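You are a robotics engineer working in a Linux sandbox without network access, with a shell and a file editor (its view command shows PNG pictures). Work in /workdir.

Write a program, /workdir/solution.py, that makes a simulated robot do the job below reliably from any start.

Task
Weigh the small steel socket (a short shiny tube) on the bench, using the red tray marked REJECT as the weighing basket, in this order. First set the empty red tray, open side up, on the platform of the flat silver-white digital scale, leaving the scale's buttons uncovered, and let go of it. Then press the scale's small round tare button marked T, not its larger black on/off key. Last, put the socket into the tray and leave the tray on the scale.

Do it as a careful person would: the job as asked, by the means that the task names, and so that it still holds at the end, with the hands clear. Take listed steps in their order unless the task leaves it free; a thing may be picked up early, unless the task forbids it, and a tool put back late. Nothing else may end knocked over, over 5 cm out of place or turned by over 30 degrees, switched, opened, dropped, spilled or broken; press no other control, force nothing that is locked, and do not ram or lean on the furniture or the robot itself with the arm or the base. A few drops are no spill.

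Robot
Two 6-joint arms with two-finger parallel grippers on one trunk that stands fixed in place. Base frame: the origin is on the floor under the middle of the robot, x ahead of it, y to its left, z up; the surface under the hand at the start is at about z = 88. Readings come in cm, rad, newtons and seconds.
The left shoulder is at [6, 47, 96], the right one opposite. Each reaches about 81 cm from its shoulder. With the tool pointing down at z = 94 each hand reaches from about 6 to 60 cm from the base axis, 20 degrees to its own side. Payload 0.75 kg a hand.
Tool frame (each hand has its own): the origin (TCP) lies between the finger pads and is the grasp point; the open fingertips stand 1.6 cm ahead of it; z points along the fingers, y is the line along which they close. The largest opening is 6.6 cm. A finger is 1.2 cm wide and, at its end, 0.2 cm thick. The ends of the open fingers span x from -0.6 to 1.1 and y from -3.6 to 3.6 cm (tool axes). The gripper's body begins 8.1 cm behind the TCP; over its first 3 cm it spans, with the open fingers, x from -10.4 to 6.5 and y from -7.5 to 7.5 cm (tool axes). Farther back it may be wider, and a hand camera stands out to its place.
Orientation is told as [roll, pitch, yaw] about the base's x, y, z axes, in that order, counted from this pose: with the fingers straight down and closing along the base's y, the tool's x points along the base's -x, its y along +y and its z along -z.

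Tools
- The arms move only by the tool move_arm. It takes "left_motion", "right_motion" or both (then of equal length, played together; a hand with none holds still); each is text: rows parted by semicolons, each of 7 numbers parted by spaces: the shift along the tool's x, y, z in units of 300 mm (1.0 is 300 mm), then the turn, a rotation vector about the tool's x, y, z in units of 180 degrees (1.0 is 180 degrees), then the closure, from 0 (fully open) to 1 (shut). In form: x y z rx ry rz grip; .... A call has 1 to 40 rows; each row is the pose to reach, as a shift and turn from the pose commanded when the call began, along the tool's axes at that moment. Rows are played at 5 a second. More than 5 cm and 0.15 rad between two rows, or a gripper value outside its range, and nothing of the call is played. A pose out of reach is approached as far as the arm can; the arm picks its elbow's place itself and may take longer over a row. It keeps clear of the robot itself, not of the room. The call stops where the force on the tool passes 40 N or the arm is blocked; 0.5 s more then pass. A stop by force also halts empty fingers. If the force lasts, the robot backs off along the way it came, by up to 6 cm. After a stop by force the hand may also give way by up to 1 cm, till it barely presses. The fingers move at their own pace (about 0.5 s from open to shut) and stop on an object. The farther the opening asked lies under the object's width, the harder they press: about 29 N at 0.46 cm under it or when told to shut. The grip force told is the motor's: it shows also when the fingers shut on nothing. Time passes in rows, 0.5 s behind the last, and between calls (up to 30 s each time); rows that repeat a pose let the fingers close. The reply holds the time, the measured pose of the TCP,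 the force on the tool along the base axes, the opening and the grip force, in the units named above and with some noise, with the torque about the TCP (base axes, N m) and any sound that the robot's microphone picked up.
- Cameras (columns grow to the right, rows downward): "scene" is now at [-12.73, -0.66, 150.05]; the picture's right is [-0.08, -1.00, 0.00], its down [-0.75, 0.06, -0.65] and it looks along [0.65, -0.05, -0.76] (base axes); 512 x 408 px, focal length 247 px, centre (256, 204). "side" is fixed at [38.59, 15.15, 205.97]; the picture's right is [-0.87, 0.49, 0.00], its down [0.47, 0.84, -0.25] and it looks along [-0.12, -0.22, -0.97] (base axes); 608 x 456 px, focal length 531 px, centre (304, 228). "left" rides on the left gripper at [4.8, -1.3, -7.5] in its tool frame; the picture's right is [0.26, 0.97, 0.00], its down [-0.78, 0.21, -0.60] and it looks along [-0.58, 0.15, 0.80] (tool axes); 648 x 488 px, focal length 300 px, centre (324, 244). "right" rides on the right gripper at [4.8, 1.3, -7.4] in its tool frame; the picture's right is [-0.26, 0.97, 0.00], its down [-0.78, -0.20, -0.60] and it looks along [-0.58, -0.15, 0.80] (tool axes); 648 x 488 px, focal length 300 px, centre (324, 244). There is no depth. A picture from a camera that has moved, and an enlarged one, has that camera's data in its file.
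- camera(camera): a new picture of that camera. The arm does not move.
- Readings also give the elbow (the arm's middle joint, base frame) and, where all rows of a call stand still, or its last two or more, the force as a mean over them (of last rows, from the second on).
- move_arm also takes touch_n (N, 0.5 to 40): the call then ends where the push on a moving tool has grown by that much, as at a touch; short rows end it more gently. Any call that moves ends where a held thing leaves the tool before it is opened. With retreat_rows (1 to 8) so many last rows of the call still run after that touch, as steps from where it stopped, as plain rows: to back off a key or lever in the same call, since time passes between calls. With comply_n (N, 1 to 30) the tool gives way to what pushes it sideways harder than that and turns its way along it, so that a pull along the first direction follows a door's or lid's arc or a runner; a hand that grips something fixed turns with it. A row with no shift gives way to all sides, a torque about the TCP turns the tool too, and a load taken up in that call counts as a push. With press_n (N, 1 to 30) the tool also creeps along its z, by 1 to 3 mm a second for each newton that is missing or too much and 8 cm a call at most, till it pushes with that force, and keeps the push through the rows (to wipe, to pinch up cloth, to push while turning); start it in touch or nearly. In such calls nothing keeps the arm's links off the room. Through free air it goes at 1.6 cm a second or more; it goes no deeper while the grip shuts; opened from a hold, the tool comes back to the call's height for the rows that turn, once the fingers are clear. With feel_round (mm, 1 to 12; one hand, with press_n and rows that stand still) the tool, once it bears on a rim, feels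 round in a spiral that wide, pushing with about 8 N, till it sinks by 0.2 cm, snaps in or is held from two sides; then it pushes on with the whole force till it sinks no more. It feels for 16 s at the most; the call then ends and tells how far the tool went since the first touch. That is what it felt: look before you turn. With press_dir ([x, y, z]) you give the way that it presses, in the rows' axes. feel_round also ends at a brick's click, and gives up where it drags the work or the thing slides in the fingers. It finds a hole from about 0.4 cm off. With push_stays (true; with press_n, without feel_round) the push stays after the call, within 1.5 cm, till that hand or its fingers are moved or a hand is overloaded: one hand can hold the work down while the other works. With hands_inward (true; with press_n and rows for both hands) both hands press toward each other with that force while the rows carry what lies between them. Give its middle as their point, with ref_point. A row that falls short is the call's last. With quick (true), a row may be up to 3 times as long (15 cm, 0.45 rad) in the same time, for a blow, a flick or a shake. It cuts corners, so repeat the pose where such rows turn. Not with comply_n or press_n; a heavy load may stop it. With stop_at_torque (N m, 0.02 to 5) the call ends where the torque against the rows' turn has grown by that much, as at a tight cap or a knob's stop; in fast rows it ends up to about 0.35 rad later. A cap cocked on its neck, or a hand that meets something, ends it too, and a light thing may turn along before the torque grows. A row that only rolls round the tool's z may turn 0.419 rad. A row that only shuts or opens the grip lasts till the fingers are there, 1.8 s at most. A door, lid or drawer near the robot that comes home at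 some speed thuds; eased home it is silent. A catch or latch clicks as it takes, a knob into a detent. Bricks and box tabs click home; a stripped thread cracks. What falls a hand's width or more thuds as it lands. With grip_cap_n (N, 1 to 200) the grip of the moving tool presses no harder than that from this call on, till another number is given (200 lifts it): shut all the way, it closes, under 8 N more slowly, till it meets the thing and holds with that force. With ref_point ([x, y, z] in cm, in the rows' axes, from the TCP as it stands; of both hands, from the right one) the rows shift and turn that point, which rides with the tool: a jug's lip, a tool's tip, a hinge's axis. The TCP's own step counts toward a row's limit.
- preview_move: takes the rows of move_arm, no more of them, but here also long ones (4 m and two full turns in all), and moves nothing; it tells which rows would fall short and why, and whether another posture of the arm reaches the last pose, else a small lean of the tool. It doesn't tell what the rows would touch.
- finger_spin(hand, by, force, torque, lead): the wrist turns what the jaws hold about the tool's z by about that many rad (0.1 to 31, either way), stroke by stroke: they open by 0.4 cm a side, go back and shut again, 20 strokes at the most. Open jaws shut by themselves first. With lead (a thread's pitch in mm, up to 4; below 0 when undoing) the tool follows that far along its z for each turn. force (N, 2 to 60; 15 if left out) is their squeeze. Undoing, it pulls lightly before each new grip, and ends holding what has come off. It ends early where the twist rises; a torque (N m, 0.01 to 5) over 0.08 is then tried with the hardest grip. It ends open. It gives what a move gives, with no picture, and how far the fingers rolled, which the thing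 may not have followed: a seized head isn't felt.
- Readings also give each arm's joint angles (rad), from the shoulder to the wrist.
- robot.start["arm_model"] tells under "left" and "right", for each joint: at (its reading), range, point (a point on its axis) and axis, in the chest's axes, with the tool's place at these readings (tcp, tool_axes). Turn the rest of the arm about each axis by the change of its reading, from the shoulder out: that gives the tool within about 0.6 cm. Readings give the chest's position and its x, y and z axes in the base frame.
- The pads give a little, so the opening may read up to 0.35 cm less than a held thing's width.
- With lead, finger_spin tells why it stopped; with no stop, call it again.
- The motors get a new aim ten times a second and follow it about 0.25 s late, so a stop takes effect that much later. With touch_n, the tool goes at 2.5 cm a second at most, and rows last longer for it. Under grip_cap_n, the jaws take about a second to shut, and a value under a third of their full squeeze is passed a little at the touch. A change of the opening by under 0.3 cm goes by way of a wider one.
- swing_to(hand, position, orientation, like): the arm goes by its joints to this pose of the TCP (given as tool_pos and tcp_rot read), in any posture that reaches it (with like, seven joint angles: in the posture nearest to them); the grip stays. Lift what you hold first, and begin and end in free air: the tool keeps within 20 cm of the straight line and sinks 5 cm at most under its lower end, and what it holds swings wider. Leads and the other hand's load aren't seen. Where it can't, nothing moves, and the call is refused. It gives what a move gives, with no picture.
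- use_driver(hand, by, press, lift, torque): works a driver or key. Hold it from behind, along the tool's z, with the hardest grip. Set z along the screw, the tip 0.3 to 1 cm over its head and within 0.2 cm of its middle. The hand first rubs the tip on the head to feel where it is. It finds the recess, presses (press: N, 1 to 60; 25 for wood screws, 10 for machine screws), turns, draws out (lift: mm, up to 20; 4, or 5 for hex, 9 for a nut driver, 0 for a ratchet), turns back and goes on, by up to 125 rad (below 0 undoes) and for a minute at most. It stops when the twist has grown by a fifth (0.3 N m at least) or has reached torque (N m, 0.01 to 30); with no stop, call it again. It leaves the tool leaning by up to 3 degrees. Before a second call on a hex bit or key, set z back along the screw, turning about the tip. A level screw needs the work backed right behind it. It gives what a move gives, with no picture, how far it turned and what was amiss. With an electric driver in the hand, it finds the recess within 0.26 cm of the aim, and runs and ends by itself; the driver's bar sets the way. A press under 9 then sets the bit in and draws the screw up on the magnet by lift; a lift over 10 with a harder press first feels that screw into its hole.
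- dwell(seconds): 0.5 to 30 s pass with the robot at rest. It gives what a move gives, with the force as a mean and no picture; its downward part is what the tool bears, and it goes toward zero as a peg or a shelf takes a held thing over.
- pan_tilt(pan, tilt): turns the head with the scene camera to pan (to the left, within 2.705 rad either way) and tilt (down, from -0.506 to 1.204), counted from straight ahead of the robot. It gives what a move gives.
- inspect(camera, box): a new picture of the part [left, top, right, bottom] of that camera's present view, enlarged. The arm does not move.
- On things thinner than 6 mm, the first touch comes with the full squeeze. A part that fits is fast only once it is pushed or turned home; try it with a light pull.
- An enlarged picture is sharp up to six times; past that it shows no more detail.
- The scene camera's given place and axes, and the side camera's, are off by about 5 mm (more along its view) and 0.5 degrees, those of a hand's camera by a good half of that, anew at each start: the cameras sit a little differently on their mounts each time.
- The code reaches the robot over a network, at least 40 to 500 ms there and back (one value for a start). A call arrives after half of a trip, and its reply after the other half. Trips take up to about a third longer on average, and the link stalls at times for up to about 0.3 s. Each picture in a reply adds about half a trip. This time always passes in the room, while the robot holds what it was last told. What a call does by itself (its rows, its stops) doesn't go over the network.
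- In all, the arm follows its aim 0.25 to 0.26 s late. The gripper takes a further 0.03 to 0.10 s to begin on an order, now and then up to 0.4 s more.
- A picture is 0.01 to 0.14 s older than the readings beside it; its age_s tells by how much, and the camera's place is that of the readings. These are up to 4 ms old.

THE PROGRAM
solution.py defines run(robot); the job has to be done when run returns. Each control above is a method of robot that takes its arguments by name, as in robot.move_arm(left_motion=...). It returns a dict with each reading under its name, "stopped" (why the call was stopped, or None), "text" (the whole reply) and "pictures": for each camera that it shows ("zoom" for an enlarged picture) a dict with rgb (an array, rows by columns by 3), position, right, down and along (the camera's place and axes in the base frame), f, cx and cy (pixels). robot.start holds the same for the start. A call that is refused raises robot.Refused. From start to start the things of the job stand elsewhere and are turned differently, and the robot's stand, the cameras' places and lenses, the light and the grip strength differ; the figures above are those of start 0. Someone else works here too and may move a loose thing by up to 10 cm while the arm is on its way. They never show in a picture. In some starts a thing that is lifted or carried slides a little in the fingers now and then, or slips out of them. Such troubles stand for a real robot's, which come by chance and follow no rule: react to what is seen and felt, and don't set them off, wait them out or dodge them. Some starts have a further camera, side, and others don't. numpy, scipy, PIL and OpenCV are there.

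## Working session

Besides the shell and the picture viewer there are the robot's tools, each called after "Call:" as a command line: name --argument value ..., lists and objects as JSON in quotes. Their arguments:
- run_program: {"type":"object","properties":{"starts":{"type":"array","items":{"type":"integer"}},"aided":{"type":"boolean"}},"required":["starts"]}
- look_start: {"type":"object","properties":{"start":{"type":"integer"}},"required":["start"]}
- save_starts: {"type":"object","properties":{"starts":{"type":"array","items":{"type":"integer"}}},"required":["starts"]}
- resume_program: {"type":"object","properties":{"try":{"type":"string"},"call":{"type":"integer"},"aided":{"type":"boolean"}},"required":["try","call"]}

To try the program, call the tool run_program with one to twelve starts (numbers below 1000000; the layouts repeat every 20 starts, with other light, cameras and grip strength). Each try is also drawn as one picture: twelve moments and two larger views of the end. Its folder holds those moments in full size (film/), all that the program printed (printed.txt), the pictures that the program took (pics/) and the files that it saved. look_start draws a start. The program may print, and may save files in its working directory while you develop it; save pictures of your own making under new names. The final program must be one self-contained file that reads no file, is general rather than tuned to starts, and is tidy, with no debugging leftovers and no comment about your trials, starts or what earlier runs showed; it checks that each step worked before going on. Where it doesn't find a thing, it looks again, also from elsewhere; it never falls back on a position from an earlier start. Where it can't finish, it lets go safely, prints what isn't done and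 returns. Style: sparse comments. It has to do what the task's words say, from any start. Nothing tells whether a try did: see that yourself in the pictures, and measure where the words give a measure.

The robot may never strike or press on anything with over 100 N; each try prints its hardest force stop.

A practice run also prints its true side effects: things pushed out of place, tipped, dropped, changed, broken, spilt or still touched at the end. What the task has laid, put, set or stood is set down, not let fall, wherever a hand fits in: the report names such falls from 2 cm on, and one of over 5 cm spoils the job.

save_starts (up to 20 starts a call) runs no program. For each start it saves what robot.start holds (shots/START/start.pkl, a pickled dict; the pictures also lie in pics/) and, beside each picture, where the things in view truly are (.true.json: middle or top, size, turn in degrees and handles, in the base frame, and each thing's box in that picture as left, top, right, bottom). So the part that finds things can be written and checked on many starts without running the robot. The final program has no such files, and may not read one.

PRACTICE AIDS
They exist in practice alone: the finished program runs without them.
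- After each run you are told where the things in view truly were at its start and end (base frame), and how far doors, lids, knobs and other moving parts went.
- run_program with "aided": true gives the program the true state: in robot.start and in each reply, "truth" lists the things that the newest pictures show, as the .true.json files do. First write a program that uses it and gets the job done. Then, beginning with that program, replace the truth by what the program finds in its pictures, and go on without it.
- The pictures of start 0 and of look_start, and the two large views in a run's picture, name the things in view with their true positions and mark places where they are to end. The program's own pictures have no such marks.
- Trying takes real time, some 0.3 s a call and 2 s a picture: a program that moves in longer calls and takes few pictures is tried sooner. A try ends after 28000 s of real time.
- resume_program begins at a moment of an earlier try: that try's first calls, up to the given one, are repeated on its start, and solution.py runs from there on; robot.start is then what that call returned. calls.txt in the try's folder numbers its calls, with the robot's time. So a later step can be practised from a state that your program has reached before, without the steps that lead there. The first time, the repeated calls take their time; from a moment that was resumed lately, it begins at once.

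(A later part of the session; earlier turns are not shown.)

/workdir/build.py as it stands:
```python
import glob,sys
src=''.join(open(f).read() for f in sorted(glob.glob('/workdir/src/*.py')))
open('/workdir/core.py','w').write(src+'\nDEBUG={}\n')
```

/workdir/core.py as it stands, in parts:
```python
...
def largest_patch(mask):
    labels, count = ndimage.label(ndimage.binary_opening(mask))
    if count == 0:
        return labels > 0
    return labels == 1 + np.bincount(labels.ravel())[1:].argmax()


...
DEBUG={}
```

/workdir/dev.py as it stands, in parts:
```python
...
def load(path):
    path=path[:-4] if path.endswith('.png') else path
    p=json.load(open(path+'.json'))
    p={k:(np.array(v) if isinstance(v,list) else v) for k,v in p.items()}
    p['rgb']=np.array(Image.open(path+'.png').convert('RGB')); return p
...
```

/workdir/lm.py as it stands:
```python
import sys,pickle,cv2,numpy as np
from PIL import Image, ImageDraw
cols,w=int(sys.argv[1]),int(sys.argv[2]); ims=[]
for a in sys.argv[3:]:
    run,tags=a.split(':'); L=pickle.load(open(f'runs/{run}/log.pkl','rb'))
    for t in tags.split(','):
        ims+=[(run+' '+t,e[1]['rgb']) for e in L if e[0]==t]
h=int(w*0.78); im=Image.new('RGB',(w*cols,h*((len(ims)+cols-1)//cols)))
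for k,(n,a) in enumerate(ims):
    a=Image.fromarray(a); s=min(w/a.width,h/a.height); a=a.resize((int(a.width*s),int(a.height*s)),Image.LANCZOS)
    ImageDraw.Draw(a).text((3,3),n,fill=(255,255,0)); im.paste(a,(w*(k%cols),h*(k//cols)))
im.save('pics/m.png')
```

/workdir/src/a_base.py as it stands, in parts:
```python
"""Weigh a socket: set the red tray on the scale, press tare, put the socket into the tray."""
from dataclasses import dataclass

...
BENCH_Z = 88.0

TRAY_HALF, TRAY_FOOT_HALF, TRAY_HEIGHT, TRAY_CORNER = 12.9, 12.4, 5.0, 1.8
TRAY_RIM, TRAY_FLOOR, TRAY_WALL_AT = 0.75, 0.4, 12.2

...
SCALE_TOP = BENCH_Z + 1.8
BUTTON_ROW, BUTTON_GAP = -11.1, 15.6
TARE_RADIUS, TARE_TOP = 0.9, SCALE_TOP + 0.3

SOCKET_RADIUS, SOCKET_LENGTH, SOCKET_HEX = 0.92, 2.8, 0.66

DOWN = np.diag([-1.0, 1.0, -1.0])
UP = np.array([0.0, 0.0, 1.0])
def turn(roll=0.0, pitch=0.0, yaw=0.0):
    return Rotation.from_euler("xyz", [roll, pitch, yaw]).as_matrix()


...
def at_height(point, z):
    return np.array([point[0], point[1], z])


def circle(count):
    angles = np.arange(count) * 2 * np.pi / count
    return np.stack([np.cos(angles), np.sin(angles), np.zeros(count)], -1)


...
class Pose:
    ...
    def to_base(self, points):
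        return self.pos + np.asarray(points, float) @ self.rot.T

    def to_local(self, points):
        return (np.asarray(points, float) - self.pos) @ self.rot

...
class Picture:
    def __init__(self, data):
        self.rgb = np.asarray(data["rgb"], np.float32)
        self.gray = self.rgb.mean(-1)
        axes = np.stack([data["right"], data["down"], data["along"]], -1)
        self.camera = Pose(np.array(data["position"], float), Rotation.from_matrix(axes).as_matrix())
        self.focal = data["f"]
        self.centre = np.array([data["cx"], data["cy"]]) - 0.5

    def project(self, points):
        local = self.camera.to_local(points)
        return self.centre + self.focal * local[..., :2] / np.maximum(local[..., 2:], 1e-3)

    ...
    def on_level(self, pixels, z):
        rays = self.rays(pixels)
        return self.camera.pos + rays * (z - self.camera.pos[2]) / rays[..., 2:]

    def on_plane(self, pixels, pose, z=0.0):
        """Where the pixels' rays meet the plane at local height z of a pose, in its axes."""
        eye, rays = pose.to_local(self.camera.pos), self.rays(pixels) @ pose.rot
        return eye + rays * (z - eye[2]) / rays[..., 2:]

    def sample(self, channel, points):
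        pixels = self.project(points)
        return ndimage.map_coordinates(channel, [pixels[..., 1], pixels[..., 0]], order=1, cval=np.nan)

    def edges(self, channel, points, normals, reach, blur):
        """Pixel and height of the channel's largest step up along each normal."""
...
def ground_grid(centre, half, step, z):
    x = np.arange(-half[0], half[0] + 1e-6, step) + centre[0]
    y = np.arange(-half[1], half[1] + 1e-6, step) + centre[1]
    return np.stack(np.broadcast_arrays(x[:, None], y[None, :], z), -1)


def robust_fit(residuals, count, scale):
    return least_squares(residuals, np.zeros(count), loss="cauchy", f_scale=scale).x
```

```bash
cd /workdir; sed -i 's/TRAY_CORNER = 12.9, 12.4, 5.0, 1.8/TRAY_CORNER = 12.95, 12.4, 5.0, 1.8/; s/TRAY_WALL_AT = 0.75, 0.4, 12.2/TRAY_WALL_AT = 0.75, 0.4, 12.3/' src/a_base.py
cat > t4.py <<'E'
import build
from core import *
import pickle, dev
res=[];cams=[]
for i in range(20):
    s=pickle.load(open(f'shots/{i}/start.pkl','rb'))
    P=Picture(s['pictures']['right']); tool=Pose(np.array(s['right_tool_pos']),turn(*s['right_tcp_rot'])@DOWN)
    cams.append(tool.to_local(P.camera.pos))
    out=[]
    v=cv2.GaussianBlur(P.rgb.max(-1),(0,0),0.7)
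    for sg in(-1,1):
        c=P.project(tool.to_base([0.55,sg*3.35,1.6]))
        d=P.project(tool.to_base([0.55+0.1,sg*(3.35-0.07),1.6]))-c; d/=np.linalg.norm(d)
        yy,xx=np.mgrid[:v.shape[0],:v.shape[1]]; win=np.hypot(xx-c[0],yy-c[1])<30
        lo,hi=np.percentile(v[win],[5,70])
        m=largest_patch(win&(v<lo+0.4*(hi-lo))); pts=np.argwhere(m)[:,::-1]
        k=np.argsort(pts@d)[-3:]; u=pts[k].mean(0)
        out+=list(P.on_plane(u,tool,1.6)[:2])
    res.append(out)
res=np.array(res); print(res.round(2)); print(np.median(res,0),res.mean(0),res.std(0)); print(np.mean(cams,0),np.std(cams,0))
# far corner
P=Picture(dev.load('runs/003_start0/pics/012_right')); 
tool=Pose(np.array([42.35,-51.75,90.67]),turn(*np.radians([.5,-.7,-.1]))@DOWN)
print(P.on_plane(np.array([(415,167.5),(415.8,192),(231.7,211.7),(241.7,232)]),tool,1.6).round(2))
E
python3 t4.py
```

```text
[[ 0.55 -3.23  0.53  3.18]
 [ 0.93 -3.07  0.96  3.73]
 [ 0.98 -3.41  1.01  3.13]
 [ 0.79 -2.94  0.55  3.27]
 [ 0.75 -3.5   0.79  3.27]
 [ 0.68 -3.31  0.69  3.42]
 [ 0.77 -3.59  0.76  3.44]
 [ 1.23 -3.6   1.21  3.08]
 [ 0.7  -3.51  0.77  3.51]
 [ 0.82 -3.4   0.87  3.56]
 [ 0.92 -3.3   0.93  3.21]
 [ 0.62 -3.65  0.61  3.65]
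 [ 1.2  -3.37  1.16  3.16]
 [ 0.66 -3.32  0.64  3.14]
 [ 0.85 -3.62  0.91  3.29]
 [ 1.2  -3.62  1.23  3.34]
 [ 0.86 -2.72  0.83  3.8 ]
 [ 0.95 -3.55  0.96  3.41]
 [ 0.68 -3.78  0.69  3.47]
 [ 0.96 -3.34  0.96  3.3 ]]
[ 0.83634402 -3.4034045   0.84954395  3.31892678] [ 0.85489507 -3.39155016  0.85212607  3.36771157] [0.19044087 0.25130762 0.2004327  0.20058784]
[ 4.82849008  1.2814859  -7.47481908] [0.10056842 0.10260843 0.01657176]
[[ 0.59  3.22  1.6 ]
 [-0.28  3.18  1.6 ]
 [ 0.58 -3.06  1.6 ]
 [-0.3  -3.08  1.6 ]]
```

```bash
cd /workdir; grep -h -o "stopped in row.*" runs/005_start2/out.txt | sort -u | cut -c1-330
cat > src/c_scale.py <<'E'


# ---- Seeing the scale. Its pose is that of the middle of its top, x away from the buttons. ----

def disc(radius):
    size = 2 * int(radius) + 1
    return cv2.getStructuringElement(cv2.MORPH_ELLIPSE, (size, size))


def peaks(score, grid, spacing, count, floor=-np.inf):
    score, found = score.copy(), []
    while len(found) < count and score.max() > floor:
        found.append(grid[np.unravel_index(score.argmax(), score.shape)])
        score[np.linalg.norm(grid - found[-1], axis=-1) < spacing] = -np.inf
    return found


def spot_scale(picture):
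    """The middles of the palest scale-sized patches within reach."""
    grid = ground_grid((40, 0), (30, 70), 0.5, SCALE_TOP)
    pale = np.nan_to_num(picture.sample(picture.rgb.min(-1), grid))
    return peaks(ndimage.uniform_filter(pale, 44, mode="constant"), grid, 20, 5)


def dark_discs(picture, near, half):
    """Pixel and diameter of each round dark spot of a button's size at the height of the scale."""
    step = 0.06
    grid = ground_grid(near, (half, half), step, TARE_TOP)
    view = np.nan_to_num(picture.sample(picture.rgb[..., 0], grid))
    ground = cv2.morphologyEx(view, cv2.MORPH_CLOSE, np.ones((int(3.4 / step),) * 2, np.uint8))
    found = []
    for darkness in (0.55, 0.45, 0.65, 0.35):
        spots = cv2.morphologyEx((view < darkness * ground).astype(np.uint8), cv2.MORPH_CLOSE, disc(0.2 / step))
        spots = ndimage.binary_fill_holes(spots).astype(np.uint8)
        labels, _ = ndimage.label(cv2.morphologyEx(spots, cv2.MORPH_OPEN, disc(0.5 / step)))
        for number, box in enumerate(ndimage.find_objects(labels), 1):
            points = grid[box][labels[box] == number]
            middle, diameter = points.mean(0), 2 * step * np.sqrt(len(points) / np.pi)
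            is_round = np.linalg.norm(points - middle, axis=1).max() < 0.65 * diameter
            if is_round and 1.5 < diameter < 2.8 and all(np.linalg.norm(middle - m) > 1 for m, _ in found):
                found.append((middle, diameter))
    return [(picture.project(middle), diameter) for middle, diameter in found]


def fit_scale(picture, near):
    """The scale's pose from its pair of buttons, the smaller on the right; None if they are not there."""
    spots = dark_discs(picture, near, 22)
    DEBUG.update(spots=spots)
    best, best_light = None, 0.0
    for (tare, tare_size), (key, key_size) in itertools.permutations(spots, 2):
        tare, key = picture.on_level(tare, SCALE_TOP + 0.15), picture.on_level(key, SCALE_TOP + 0.35)
        gap = np.linalg.norm(key - tare)
        if abs(gap - BUTTON_GAP) > 0.6 or tare_size > 2.1 or key_size < max(2.05, 1.12 * tare_size):
            continue
        rot = turn(yaw=np.arctan2(tare[0] - key[0], key[1] - tare[1]))
        scale = Pose(at_height((tare + key) / 2 - BUTTON_ROW * rot[:, 0], SCALE_TOP), rot)
        strip = scale.to_base(ground_grid((BUTTON_ROW - 2.2, 0), (0.5, 10), 0.5, 0))
        light = np.percentile(np.nan_to_num(picture.sample(picture.rgb[..., 0], strip)), 20)
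        if light > max(best_light, 0.35 * np.percentile(picture.gray, 90)):
            best, best_light = scale, light
            DEBUG.update(gap=gap, sizes=(tare_size, key_size), light=light)
    return best


def tare_button(scale):
    return at_height(scale.to_base([BUTTON_ROW, -BUTTON_GAP / 2, 0]), TARE_TOP)
E
cat > src/d_round.py <<'E'


# ---- Seeing small things: the tare button, the socket and the fingertips. ----

@dataclass
class Round:
    """A dark round or hexagonal spot, as it shows on an assumed level."""
    middle: np.ndarray
    radius: float
    hexagon: float
    roughness: float

    def ranged(self, picture, true_radius):
        """Its place with the distance taken from its size, which a tilted camera does not spoil."""
        return picture.camera.pos + (self.middle - picture.camera.pos) * true_radius / self.radius


def fit_round(picture, channel, middle, radius):
    spokes = circle(72)
    logs = np.log(channel + 10)
    radii = np.full(len(spokes), radius)
    for reach in (0.4, 0.3, 0.2, 0.15):
        pixels, rise = picture.edges(logs, middle + radii[:, None] * spokes, spokes, reach * radius, 0.04 * radius)
        rim = picture.on_level(pixels[rise > 0.04], middle[2]) - middle
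        if len(rim) < 40:
            return None
        sight = middle - picture.camera.pos
        across = np.arctan2(sight[1], sight[0]) + np.pi / 2

        def waves(points):
            angle = np.arctan2(points[:, 1], points[:, 0]) - across
            return np.stack([np.cos(k * angle - p) for k in (0, 1, 2, 6) for p in (0, np.pi / 2)], -1)

        basis, lengths = waves(rim), np.linalg.norm(rim, axis=1) - radius
        terms = robust_fit(lambda t: np.r_[basis @ t - lengths, 0.1 * t], 8, 0.04 * radius)
        roughness = np.percentile(np.abs(basis @ terms - lengths), 70) / radius
        middle = middle + turn(yaw=across) @ [terms[2], terms[3], 0]
        terms[2:4] = 0
        radii = radius + waves(spokes) @ terms
    return Round(middle, radius + terms[0] + terms[4], np.hypot(*terms[6:]) / radius, roughness)


def hole_score(picture, grid, step, radius):
    """How much darker a disc is than the ring round it, at each point of the grid."""
    view = np.log(picture.sample(picture.gray, grid) + 10)
    unseen = ndimage.maximum_filter(np.isnan(view), int(3 * radius / step))
    view = np.nan_to_num(view)
    kernel = disc(0.75 * radius / step).astype(np.float32)
    inside = cv2.filter2D(view, -1, kernel / kernel.sum())
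    soft = cv2.GaussianBlur(view, (0, 0), 0.08 * radius / step)
    ring = [np.roll(soft, np.round(s[:2] * 1.22 * radius / step).astype(int), (0, 1)) for s in circle(16)]
    return np.where(unseen, 0, np.sort(ring, 0)[2:8].mean(0) - inside)


def standing_sockets(picture, near, half, level=BENCH_Z):
    """The hexagonal holes of a socket's size that show at the height of its top."""
    step = 0.08
    grid = ground_grid(near, (half, half), step, level + SOCKET_LENGTH)
    found = []
    for middle in peaks(hole_score(picture, grid, step, SOCKET_HOLE), grid, 1.5, 8, 0.08):
        hole = fit_round(picture, picture.gray, middle, SOCKET_HOLE)
        DEBUG.setdefault("holes", []).append(hole)
        if hole and abs(hole.radius / SOCKET_HOLE - 1) < 0.2 and hole.hexagon > 0.025 and hole.roughness < 0.06:
            found.append(hole)
    return found


def sight_tare(picture, near):
    """The middle of the tare button's top in a picture of the hand's camera."""
    spots = [picture.on_level(pixel, TARE_TOP) for pixel, size in dark_discs(picture, near, 6) if size < 2.25]
    for spot in sorted(spots, key=lambda s: np.linalg.norm(s - near)) + [at_height(near, TARE_TOP)]:
        button = fit_round(picture, picture.rgb[..., 0], spot, TARE_RADIUS)
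        DEBUG.update(button=button)
        if button and abs(button.radius / TARE_RADIUS - 1) < 0.2 and button.roughness < 0.04:
            return button.ranged(picture, TARE_RADIUS) + 0.15 * UP
    return None


def mount_offset(picture, tool, opening):
    """How far a hand's camera sits from its given place, in tool axes, by the open fingers' tips."""
    value = cv2.GaussianBlur(picture.rgb.max(-1), (0, 0), 0.7)
    pixels = np.moveaxis(np.indices(value.shape)[::-1], 0, -1)
    corners = np.array([FINGER_CORNER * [1, side, 1] + [0, side * opening / 2, 0] for side in (-1, 1)])
    tips = []
    for corner in corners:
        middle = picture.project(tool.to_base(corner))
        outward = picture.project(tool.to_base(corner + [0.1, -0.07 * np.sign(corner[1]), 0])) - middle
        window = np.linalg.norm(pixels - middle, axis=-1) < 0.11 * picture.focal
        dark, light = np.percentile(value[window], [3, 70])
        finger = pixels[largest_patch(window & (value < dark + 0.4 * (light - dark)))]
        if light < 2 * dark or len(finger) < 30:
            return None
        tips.append(finger[np.argsort(finger @ outward)[-3:]].mean(0))
    eye, rays = tool.to_local(picture.camera.pos), picture.rays(tips) @ tool.rot
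    fit = least_squares(lambda t: np.cross(corners - eye - t, rays).ravel(), np.zeros(3))
    DEBUG.update(mount=(fit.x.round(2), np.abs(fit.fun).max().round(3)))
    return fit.x if np.abs(fit.fun).max() < 0.08 and np.abs(fit.x).max() < 1 else None
E
python3 - <<'E'
s=open('src/a_base.py').read()
s=s.replace("from dataclasses","import itertools\nfrom dataclasses",1)
s=s.replace("SOCKET_RADIUS, SOCKET_LENGTH, SOCKET_HEX = 0.92, 2.8, 0.66","SOCKET_RADIUS, SOCKET_LENGTH, SOCKET_HOLE = 0.92, 2.8, 0.69\n\nFINGER_CORNER = np.array([0.85, 0.08, 1.6])")
open('src/a_base.py','w').write(s)
E
cat > t2.py <<'E'
import build, sys, time
from core import *
import core, dev, pickle, glob
np.set_printoptions(precision=2,suppress=True)
def H(h): return None if h is None else f'{h.middle[:2]} r{h.radius:.3f} hex{h.hexagon:.3f} ro{h.roughness:.3f}'
for run in sorted(glob.glob('runs/005_*')):
    off=np.zeros(3)
    for tag,p,known,r in pickle.load(open(run+'/log.pkl','rb')):
        D=core.DEBUG; D.clear(); P=Picture(p); t0=time.time()
        sc=np.array(known['parts scale pan']['top'])-[1.8,0,0]; so=np.array(known['socket']['centre'])
        tool=Pose(np.array(r['right_tool_pos']),turn(*r['right_tcp_rot'])@DOWN)
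        if tag in('scale','tray_over','tray_placed'):
            q=fit_scale(P,sc)
            print(run[5:],tag,None if q is None else ((q.pos-sc).round(2),np.degrees(q.yaw).round(1),D['gap'].round(2),np.round(D['sizes'],2),D['light'].round()),np.round([s[1] for s in D['spots']],1),round(time.time()-t0,2))
        if tag in('T_open','s_high','s_mid'):
            o=mount_offset(P,tool,r['right_opening']); print('  ',tag,o is not None,D.get('mount'),tool.to_local(P.camera.pos))
            if o is not None and tag=='s_high': off=o
        if tag.startswith('T_') and tag!='T_on':
            T=np.array(known['parts scale tare button']['handles'][0]); q=sight_tare(P,T); print('  ',tag,None if q is None else q-T,H(D.get('button')))
        if tag in('bench','socket'):
            q=standing_sockets(P,P.on_level(np.array([256,204]),88),22 if tag=='bench' else 5); print('  ',tag,so[:2],[H(h) for h in q],len(D.get('holes',[])),round(time.time()-t0,2))
        if tag in('s_high','s_mid','s_low'):
            P.camera.pos+=tool.rot@off
            q=standing_sockets(P,so,5); print('  ',tag,[(H(h),h.ranged(P,SOCKET_HOLE)-so-[0,0,1.4]) for h in q] or [H(h) for h in D.get('holes',[])])
E
python3 t2.py | sed 's/np.float64//g; s/np.float32//g; s/array//g'
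```

```text
stopped in row 12 (left hand): the force on the tool changed by as much as was asked; the commanded pose now lies on the row's line, as far along as the tool got []
stopped in row 2 (right hand): the force on the tool passed its limit at 50 N (the readings are from after the stop); the commanded pose is now the measured one []
stopped in row 3 (right hand): the force on the tool changed by as much as was asked; the commanded pose now lies on the row's line, as far along as the tool got []
stopped in row 7 (right hand): the force on the tool changed by as much as was asked; the commanded pose now lies on the row's line, as far along as the tool got []
005_start11 scale (([0.17, 0.55, 0.  ]), (-0.1), (15.8), ([1.86, 2.36]), (234.0)) [2.4 1.9] 0.26
   bench [ 38.3 -32.5] ['[ 38.78 -32.24] r0.654 hex0.042 ro0.015', '[ 54.85 -10.78] r0.770 hex0.054 ro0.038', '[ 58.65 -26.91] r0.605 hex0.039 ro0.035', '[ 57.73 -38.48] r0.592 hex0.056 ro0.030'] 8 0.38
   bench [ 38.3 -32.5] ['[ 53.48 -49.42] r0.598 hex0.051 ro0.025'] 8 0.28
   socket [ 38.3 -32.5] ['[ 38.77 -32.23] r0.680 hex0.054 ro0.015', '[ 35.37 -30.74] r0.568 hex0.109 ro0.055'] 3 0.07
005_start11 tray_over (([0.17, 0.56, 0.  ]), (-0.1), (15.82), ([1.85, 2.41]), (162.0)) [2.4 1.8 1.7 2.5 2.6 1.6 2.8 1.9] 0.19
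005_start11 tray_placed (([0.19, 0.54, 0.  ]), (-0.2), (15.83), ([1.85, 2.38]), (252.0)) [1.9 2.4 1.8 2.3 1.7 1.7 1.6 1.6] 0.19
   T_open True (([-0.08, -0.12,  0.61]), (0.014)) [ 4.69  1.2  -7.41]
   T_open [-0.86 -0.26  0.06] [ 25.71 -25.55] r0.894 hex0.003 ro0.003
   T_far [-0.71 -0.35  0.18] [ 25.91 -25.65] r0.902 hex0.003 ro0.007
   T_near [-0.55 -0.43  0.19] [ 26.07 -25.74] r0.904 hex0.001 ro0.010
   s_high True (([-0.16, -0.  ,  0.56]), (0.007)) [ 4.83  1.13 -7.44]
   s_high [('[ 37.78 -32.31] r0.649 hex0.055 ro0.020', ([-0.33,  0.42, -0.97])), ('[ 34.16 -29.78] r0.735 hex0.073 ro0.058', ([-4.1 ,  2.35,  0.93])), ('[ 42.49 -30.4 ] r0.629 hex0.089 ro0.042', ([ 4.93,  2.62, -1.46])), ('[ 37.2 -30. ] r0.806 hex0.038 ro0.057', ([-1.44,  1.67,  2.19])), ('[ 37.58 -27.97] r0.636 hex0.084 ro0.039', ([-0.48,  5.2 , -1.29])), ('[ 40.22 -30.2 ] r0.663 hex0.065 ro0.056', ([ 2.14,  2.53, -0.62]))]
   s_mid False (([ 0.77,  0.65, -0.86]), (0.297)) [ 4.82  1.13 -7.39]
   s_mid [('[ 37.98 -32.49] r0.665 hex0.053 ro0.013', ([-0.21,  0.13, -0.41])), ('[ 33.81 -30.07] r0.765 hex0.032 ro0.048', ([-4.38,  1.87,  1.04])), ('[ 39.65 -30.6 ] r0.636 hex0.074 ro0.050', ([ 1.75,  2.34, -0.9 ])), ('[ 37.54 -30.43] r0.760 hex0.056 ro0.056', ([-1.  ,  1.58,  0.98]))]
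   s_low [('[ 38.16 -32.64] r0.681 hex0.055 ro0.014', ([-0.09, -0.1 , -0.09])), ('[ 42.99 -32.67] r0.675 hex0.106 ro0.056', ([ 4.87, -0.1 , -0.15])), ('[ 36.8  -30.86] r0.616 hex0.093 ro0.059', ([-1.27,  2.24, -0.8 ]))]
005_start13 scale (([0.69, 0.02, 0.  ]), (-0.7), (15.5), ([1.79, 2.37]), (244.0)) [1.8 2.4 2.2 2.5 1.6 1.7 1.5 1.6] 0.22
   bench [ 50.1 -32.2] ['[ 50.49 -32.15] r0.659 hex0.033 ro0.023', '[ 55.99 -33.36] r0.646 hex0.044 ro0.034', '[ 58.33 -22.27] r0.642 hex0.063 ro0.028', '[ 56.45 -21.02] r0.671 hex0.053 ro0.036'] 8 0.34
   bench [ 50.1 -32.2] [] 8 0.26
   socket [ 50.1 -32.2] ['[ 50.49 -32.15] r0.662 hex0.051 ro0.015', '[ 48.38 -31.33] r0.635 hex0.054 ro0.049'] 5 0.12
005_start13 tray_over (([0.68, 0.02, 0.  ]), (-0.7), (15.49), ([1.78, 2.4 ]), (143.0)) [2.4 1.8 1.6 2.3 1.5 1.5 1.5] 0.17
005_start13 tray_placed (([0.7 , 0.01, 0.  ]), (-0.7), (15.48), ([1.8 , 2.35]), (251.0)) [1.8 2.4 1.7 1.7] 0.14
   T_open True (([ 0.36,  0.17, -0.53]), (0.006)) [ 4.9   1.11 -7.4 ]
   T_open [ 0.03 -2.11 -1.1 ] [ 26.09 -22.16] r0.827 hex0.000 ro0.009
   T_far [ 0.36 -2.14 -1.  ] [ 26.32 -22.15] r0.819 hex0.002 ro0.010
   T_near [ 0.56 -2.13 -0.87] [ 26.45 -22.11] r0.813 hex0.001 ro0.010
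   s_high False None [ 4.87  1.12 -7.38]
   s_high [('[ 49.48 -32.41] r0.624 hex0.050 ro0.015', ([-0.17, -0.35, -1.66])), ('[ 51.54 -27.21] r0.688 hex0.033 ro0.026', ([ 1.45,  5.  , -0.03])), ('[ 54.75 -34.24] r0.749 hex0.096 ro0.029', ([ 3.9 , -1.79,  1.23])), ('[ 52.19 -31.82] r0.653 hex0.058 ro0.028', ([ 2.48,  0.33, -0.87]))]
   s_mid False None [ 4.83  1.11 -7.45]
   s_mid [('[ 55.   -33.65] r0.595 hex0.048 ro0.040', ([ 6.46, -1.86, -1.77])), ('[ 49.88 -32.66] r0.636 hex0.046 ro0.011', ([ 0.17, -0.6 , -0.94])), ('[ 51.27 -36.24] r0.681 hex0.043 ro0.042', ([ 1.25, -4.11, -0.15])), ('[ 48.51 -32.22] r0.655 hex0.034 ro0.037', ([-1.41, -0.08, -0.6 ])), ('[ 53.56 -28.55] r0.586 hex0.166 ro0.046', ([ 4.94,  4.1 , -1.96]))]
   s_low [('[ 55.28 -34.94] r0.577 hex0.068 ro0.046', ([ 7.15, -3.49, -1.38])), ('[ 50.12 -32.87] r0.619 hex0.048 ro0.012', ([ 0.58, -0.87, -0.81])), ('[ 47.32 -29.97] r0.665 hex0.111 ro0.044', ([-2.7 ,  2.27, -0.26])), ('[ 48.03 -32.02] r0.635 hex0.053 ro0.045', ([-1.82,  0.1 , -0.61]))]
005_start2 scale (([-0.8 ,  1.13,  0.  ]), (0.4), (15.46), ([1.8, 2.3]), (225.0)) [2.3 1.8 2.6 1.9] 0.15
   bench [ 38.8 -48.4] ['[ 38.16 -47.02] r0.602 hex0.043 ro0.021', '[ 53.  -25.7] r0.576 hex0.039 ro0.046'] 8 0.28
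   bench [ 38.8 -48.4] ['[ 60.15 -65.08] r0.643 hex0.126 ro0.028', '[ 60.12 -63.79] r0.774 hex0.029 ro0.023', '[ 55.97 -37.1 ] r0.573 hex0.051 ro0.016'] 8 0.32
   socket [ 38.8 -48.4] ['[ 38.15 -46.99] r0.654 hex0.053 ro0.015'] 3 0.04
005_start2 tray_over None [1.7 1.8 2.3 2.5 1.5 1.9 2.  1.5] 0.15
005_start2 tray_placed (([-0.76,  1.17,  0.  ]), (0.6), (15.45), ([1.85, 2.3 ]), (237.0)) [2.3 1.9 2.3 1.7 2.1 1.5] 0.18
   T_open True (([-0.05,  0.13, -0.34]), (0.018)) [ 4.67  1.32 -7.38]
   T_open [-1.48  0.82 -0.81] [ 24.79 -24.45] r0.842 hex0.002 ro0.007
   T_far [-1.31  0.61 -0.7 ] [ 24.93 -24.63] r0.834 hex0.001 ro0.009
   T_near [-1.34  0.6  -0.61] [ 24.92 -24.65] r0.840 hex0.001 ro0.006
   s_high True (([-0.01,  0.15, -0.35]), (0.013)) [ 4.66  1.33 -7.44]
   s_high [('[ 38.99 -47.18] r0.672 hex0.054 ro0.015', ([ 0.32,  1.21, -0.42])), ('[ 37.55 -47.06] r0.561 hex0.033 ro0.052', ([-0.47,  1.3 , -3.64]))]
   s_mid True (([ 0.06,  0.15, -0.47]), (0.012)) [ 4.66  1.34 -7.43]
   s_mid [('[ 38.86 -47.71] r0.660 hex0.054 ro0.015', ([ 0.27,  0.65, -0.51])), ('[ 39.82 -52.4 ] r0.783 hex0.048 ro0.044', ([ 0.35, -3.34,  1.34])), ('[ 42.64 -44.2 ] r0.563 hex0.027 ro0.022', ([ 5.75,  4.79, -2.54])), ('[ 37.59 -47.23] r0.598 hex0.069 ro0.037', ([-0.69,  1.11, -1.75]))]
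   s_low [('[ 38.72 -48.17] r0.663 hex0.052 ro0.017', ([ 0.1 ,  0.17, -0.29])), ('[ 39.19 -53.53] r0.641 hex0.046 ro0.022', ([ 0.78, -5.64, -0.56])), ('[ 41.37 -44.32] r0.708 hex0.034 ro0.020', ([2.39, 4.02, 0.19]))]
```

```bash
cd /workdir; python3 lm.py 3 460 005_start13:T_open,T_near,T_on; grep -A4 -m1 "right cmd \[ 26.48" runs/005_start13/out.txt | cut -c1-170; grep heard runs/005_start13/out.txt; grep -c . runs/005_start13/out.txt; sed -n '22,24p' runs/005_start13/out.txt | cut -c1-150
```

```text
t=35.0 right cmd [ 26.48 -20.3  105.72] err [-0.19 -0.49  0.16] [ 0.1 -0.   0. ] F [-4.7, -9.6, -4.2] T [-0.28, 0.29, -0.09] open 6.6 0.1 None []
t=36.2 right cmd [ 26.48 -20.3   97.72] err [0.09 0.   0.76] [ 0.7 -0.5 -0. ] F [1.1, 0.4, 5.7] T [-0.2, 0.25, -0.06] open 6.6 0.0 None []
t=37.7 right cmd [ 26.48 -20.3   95.22] err [0.07 0.05 0.57] [ 0.9 -0.7 -0. ] F [0.7, 1.2, 6.4] T [-0.28, 0.21, -0.12] open 0.0 22.7 None []
t=38.9 right cmd [ 26.48 -20.3   93.02] err [0.1  0.09 0.61] [ 0.8 -0.5 -0. ] F [0.9, 0.8, 6.6] T [-0.32, 0.19, -0.11] open 0.0 22.7 None []
t=41.9 right cmd [ 26.48 -20.3   89.92] err [0.17 0.19 1.24] [ 0.9 -0.8  0.1] F [0.6, 0.0, -0.5] T [0.41, -0.1, 0.13] open 0.0 22.5 stopped in row 11 (right hand): the fo
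39
t=38.9 right cmd [ 26.48 -20.3   93.02] err [0.1  0.09 0.61] [ 0.8 -0.5 -0. ] F [0.9, 0.8, 6.6] T [-0.32, 0.19, -0.11] open 0.0 22.7 None []
t=41.9 right cmd [ 26.48 -20.3   89.92] err [0.17 0.19 1.24] [ 0.9 -0.8  0.1] F [0.6, 0.0, -0.5] T [0.41, -0.1, 0.13] open 0.0 22.5 stopped in row 11 
[] None
```

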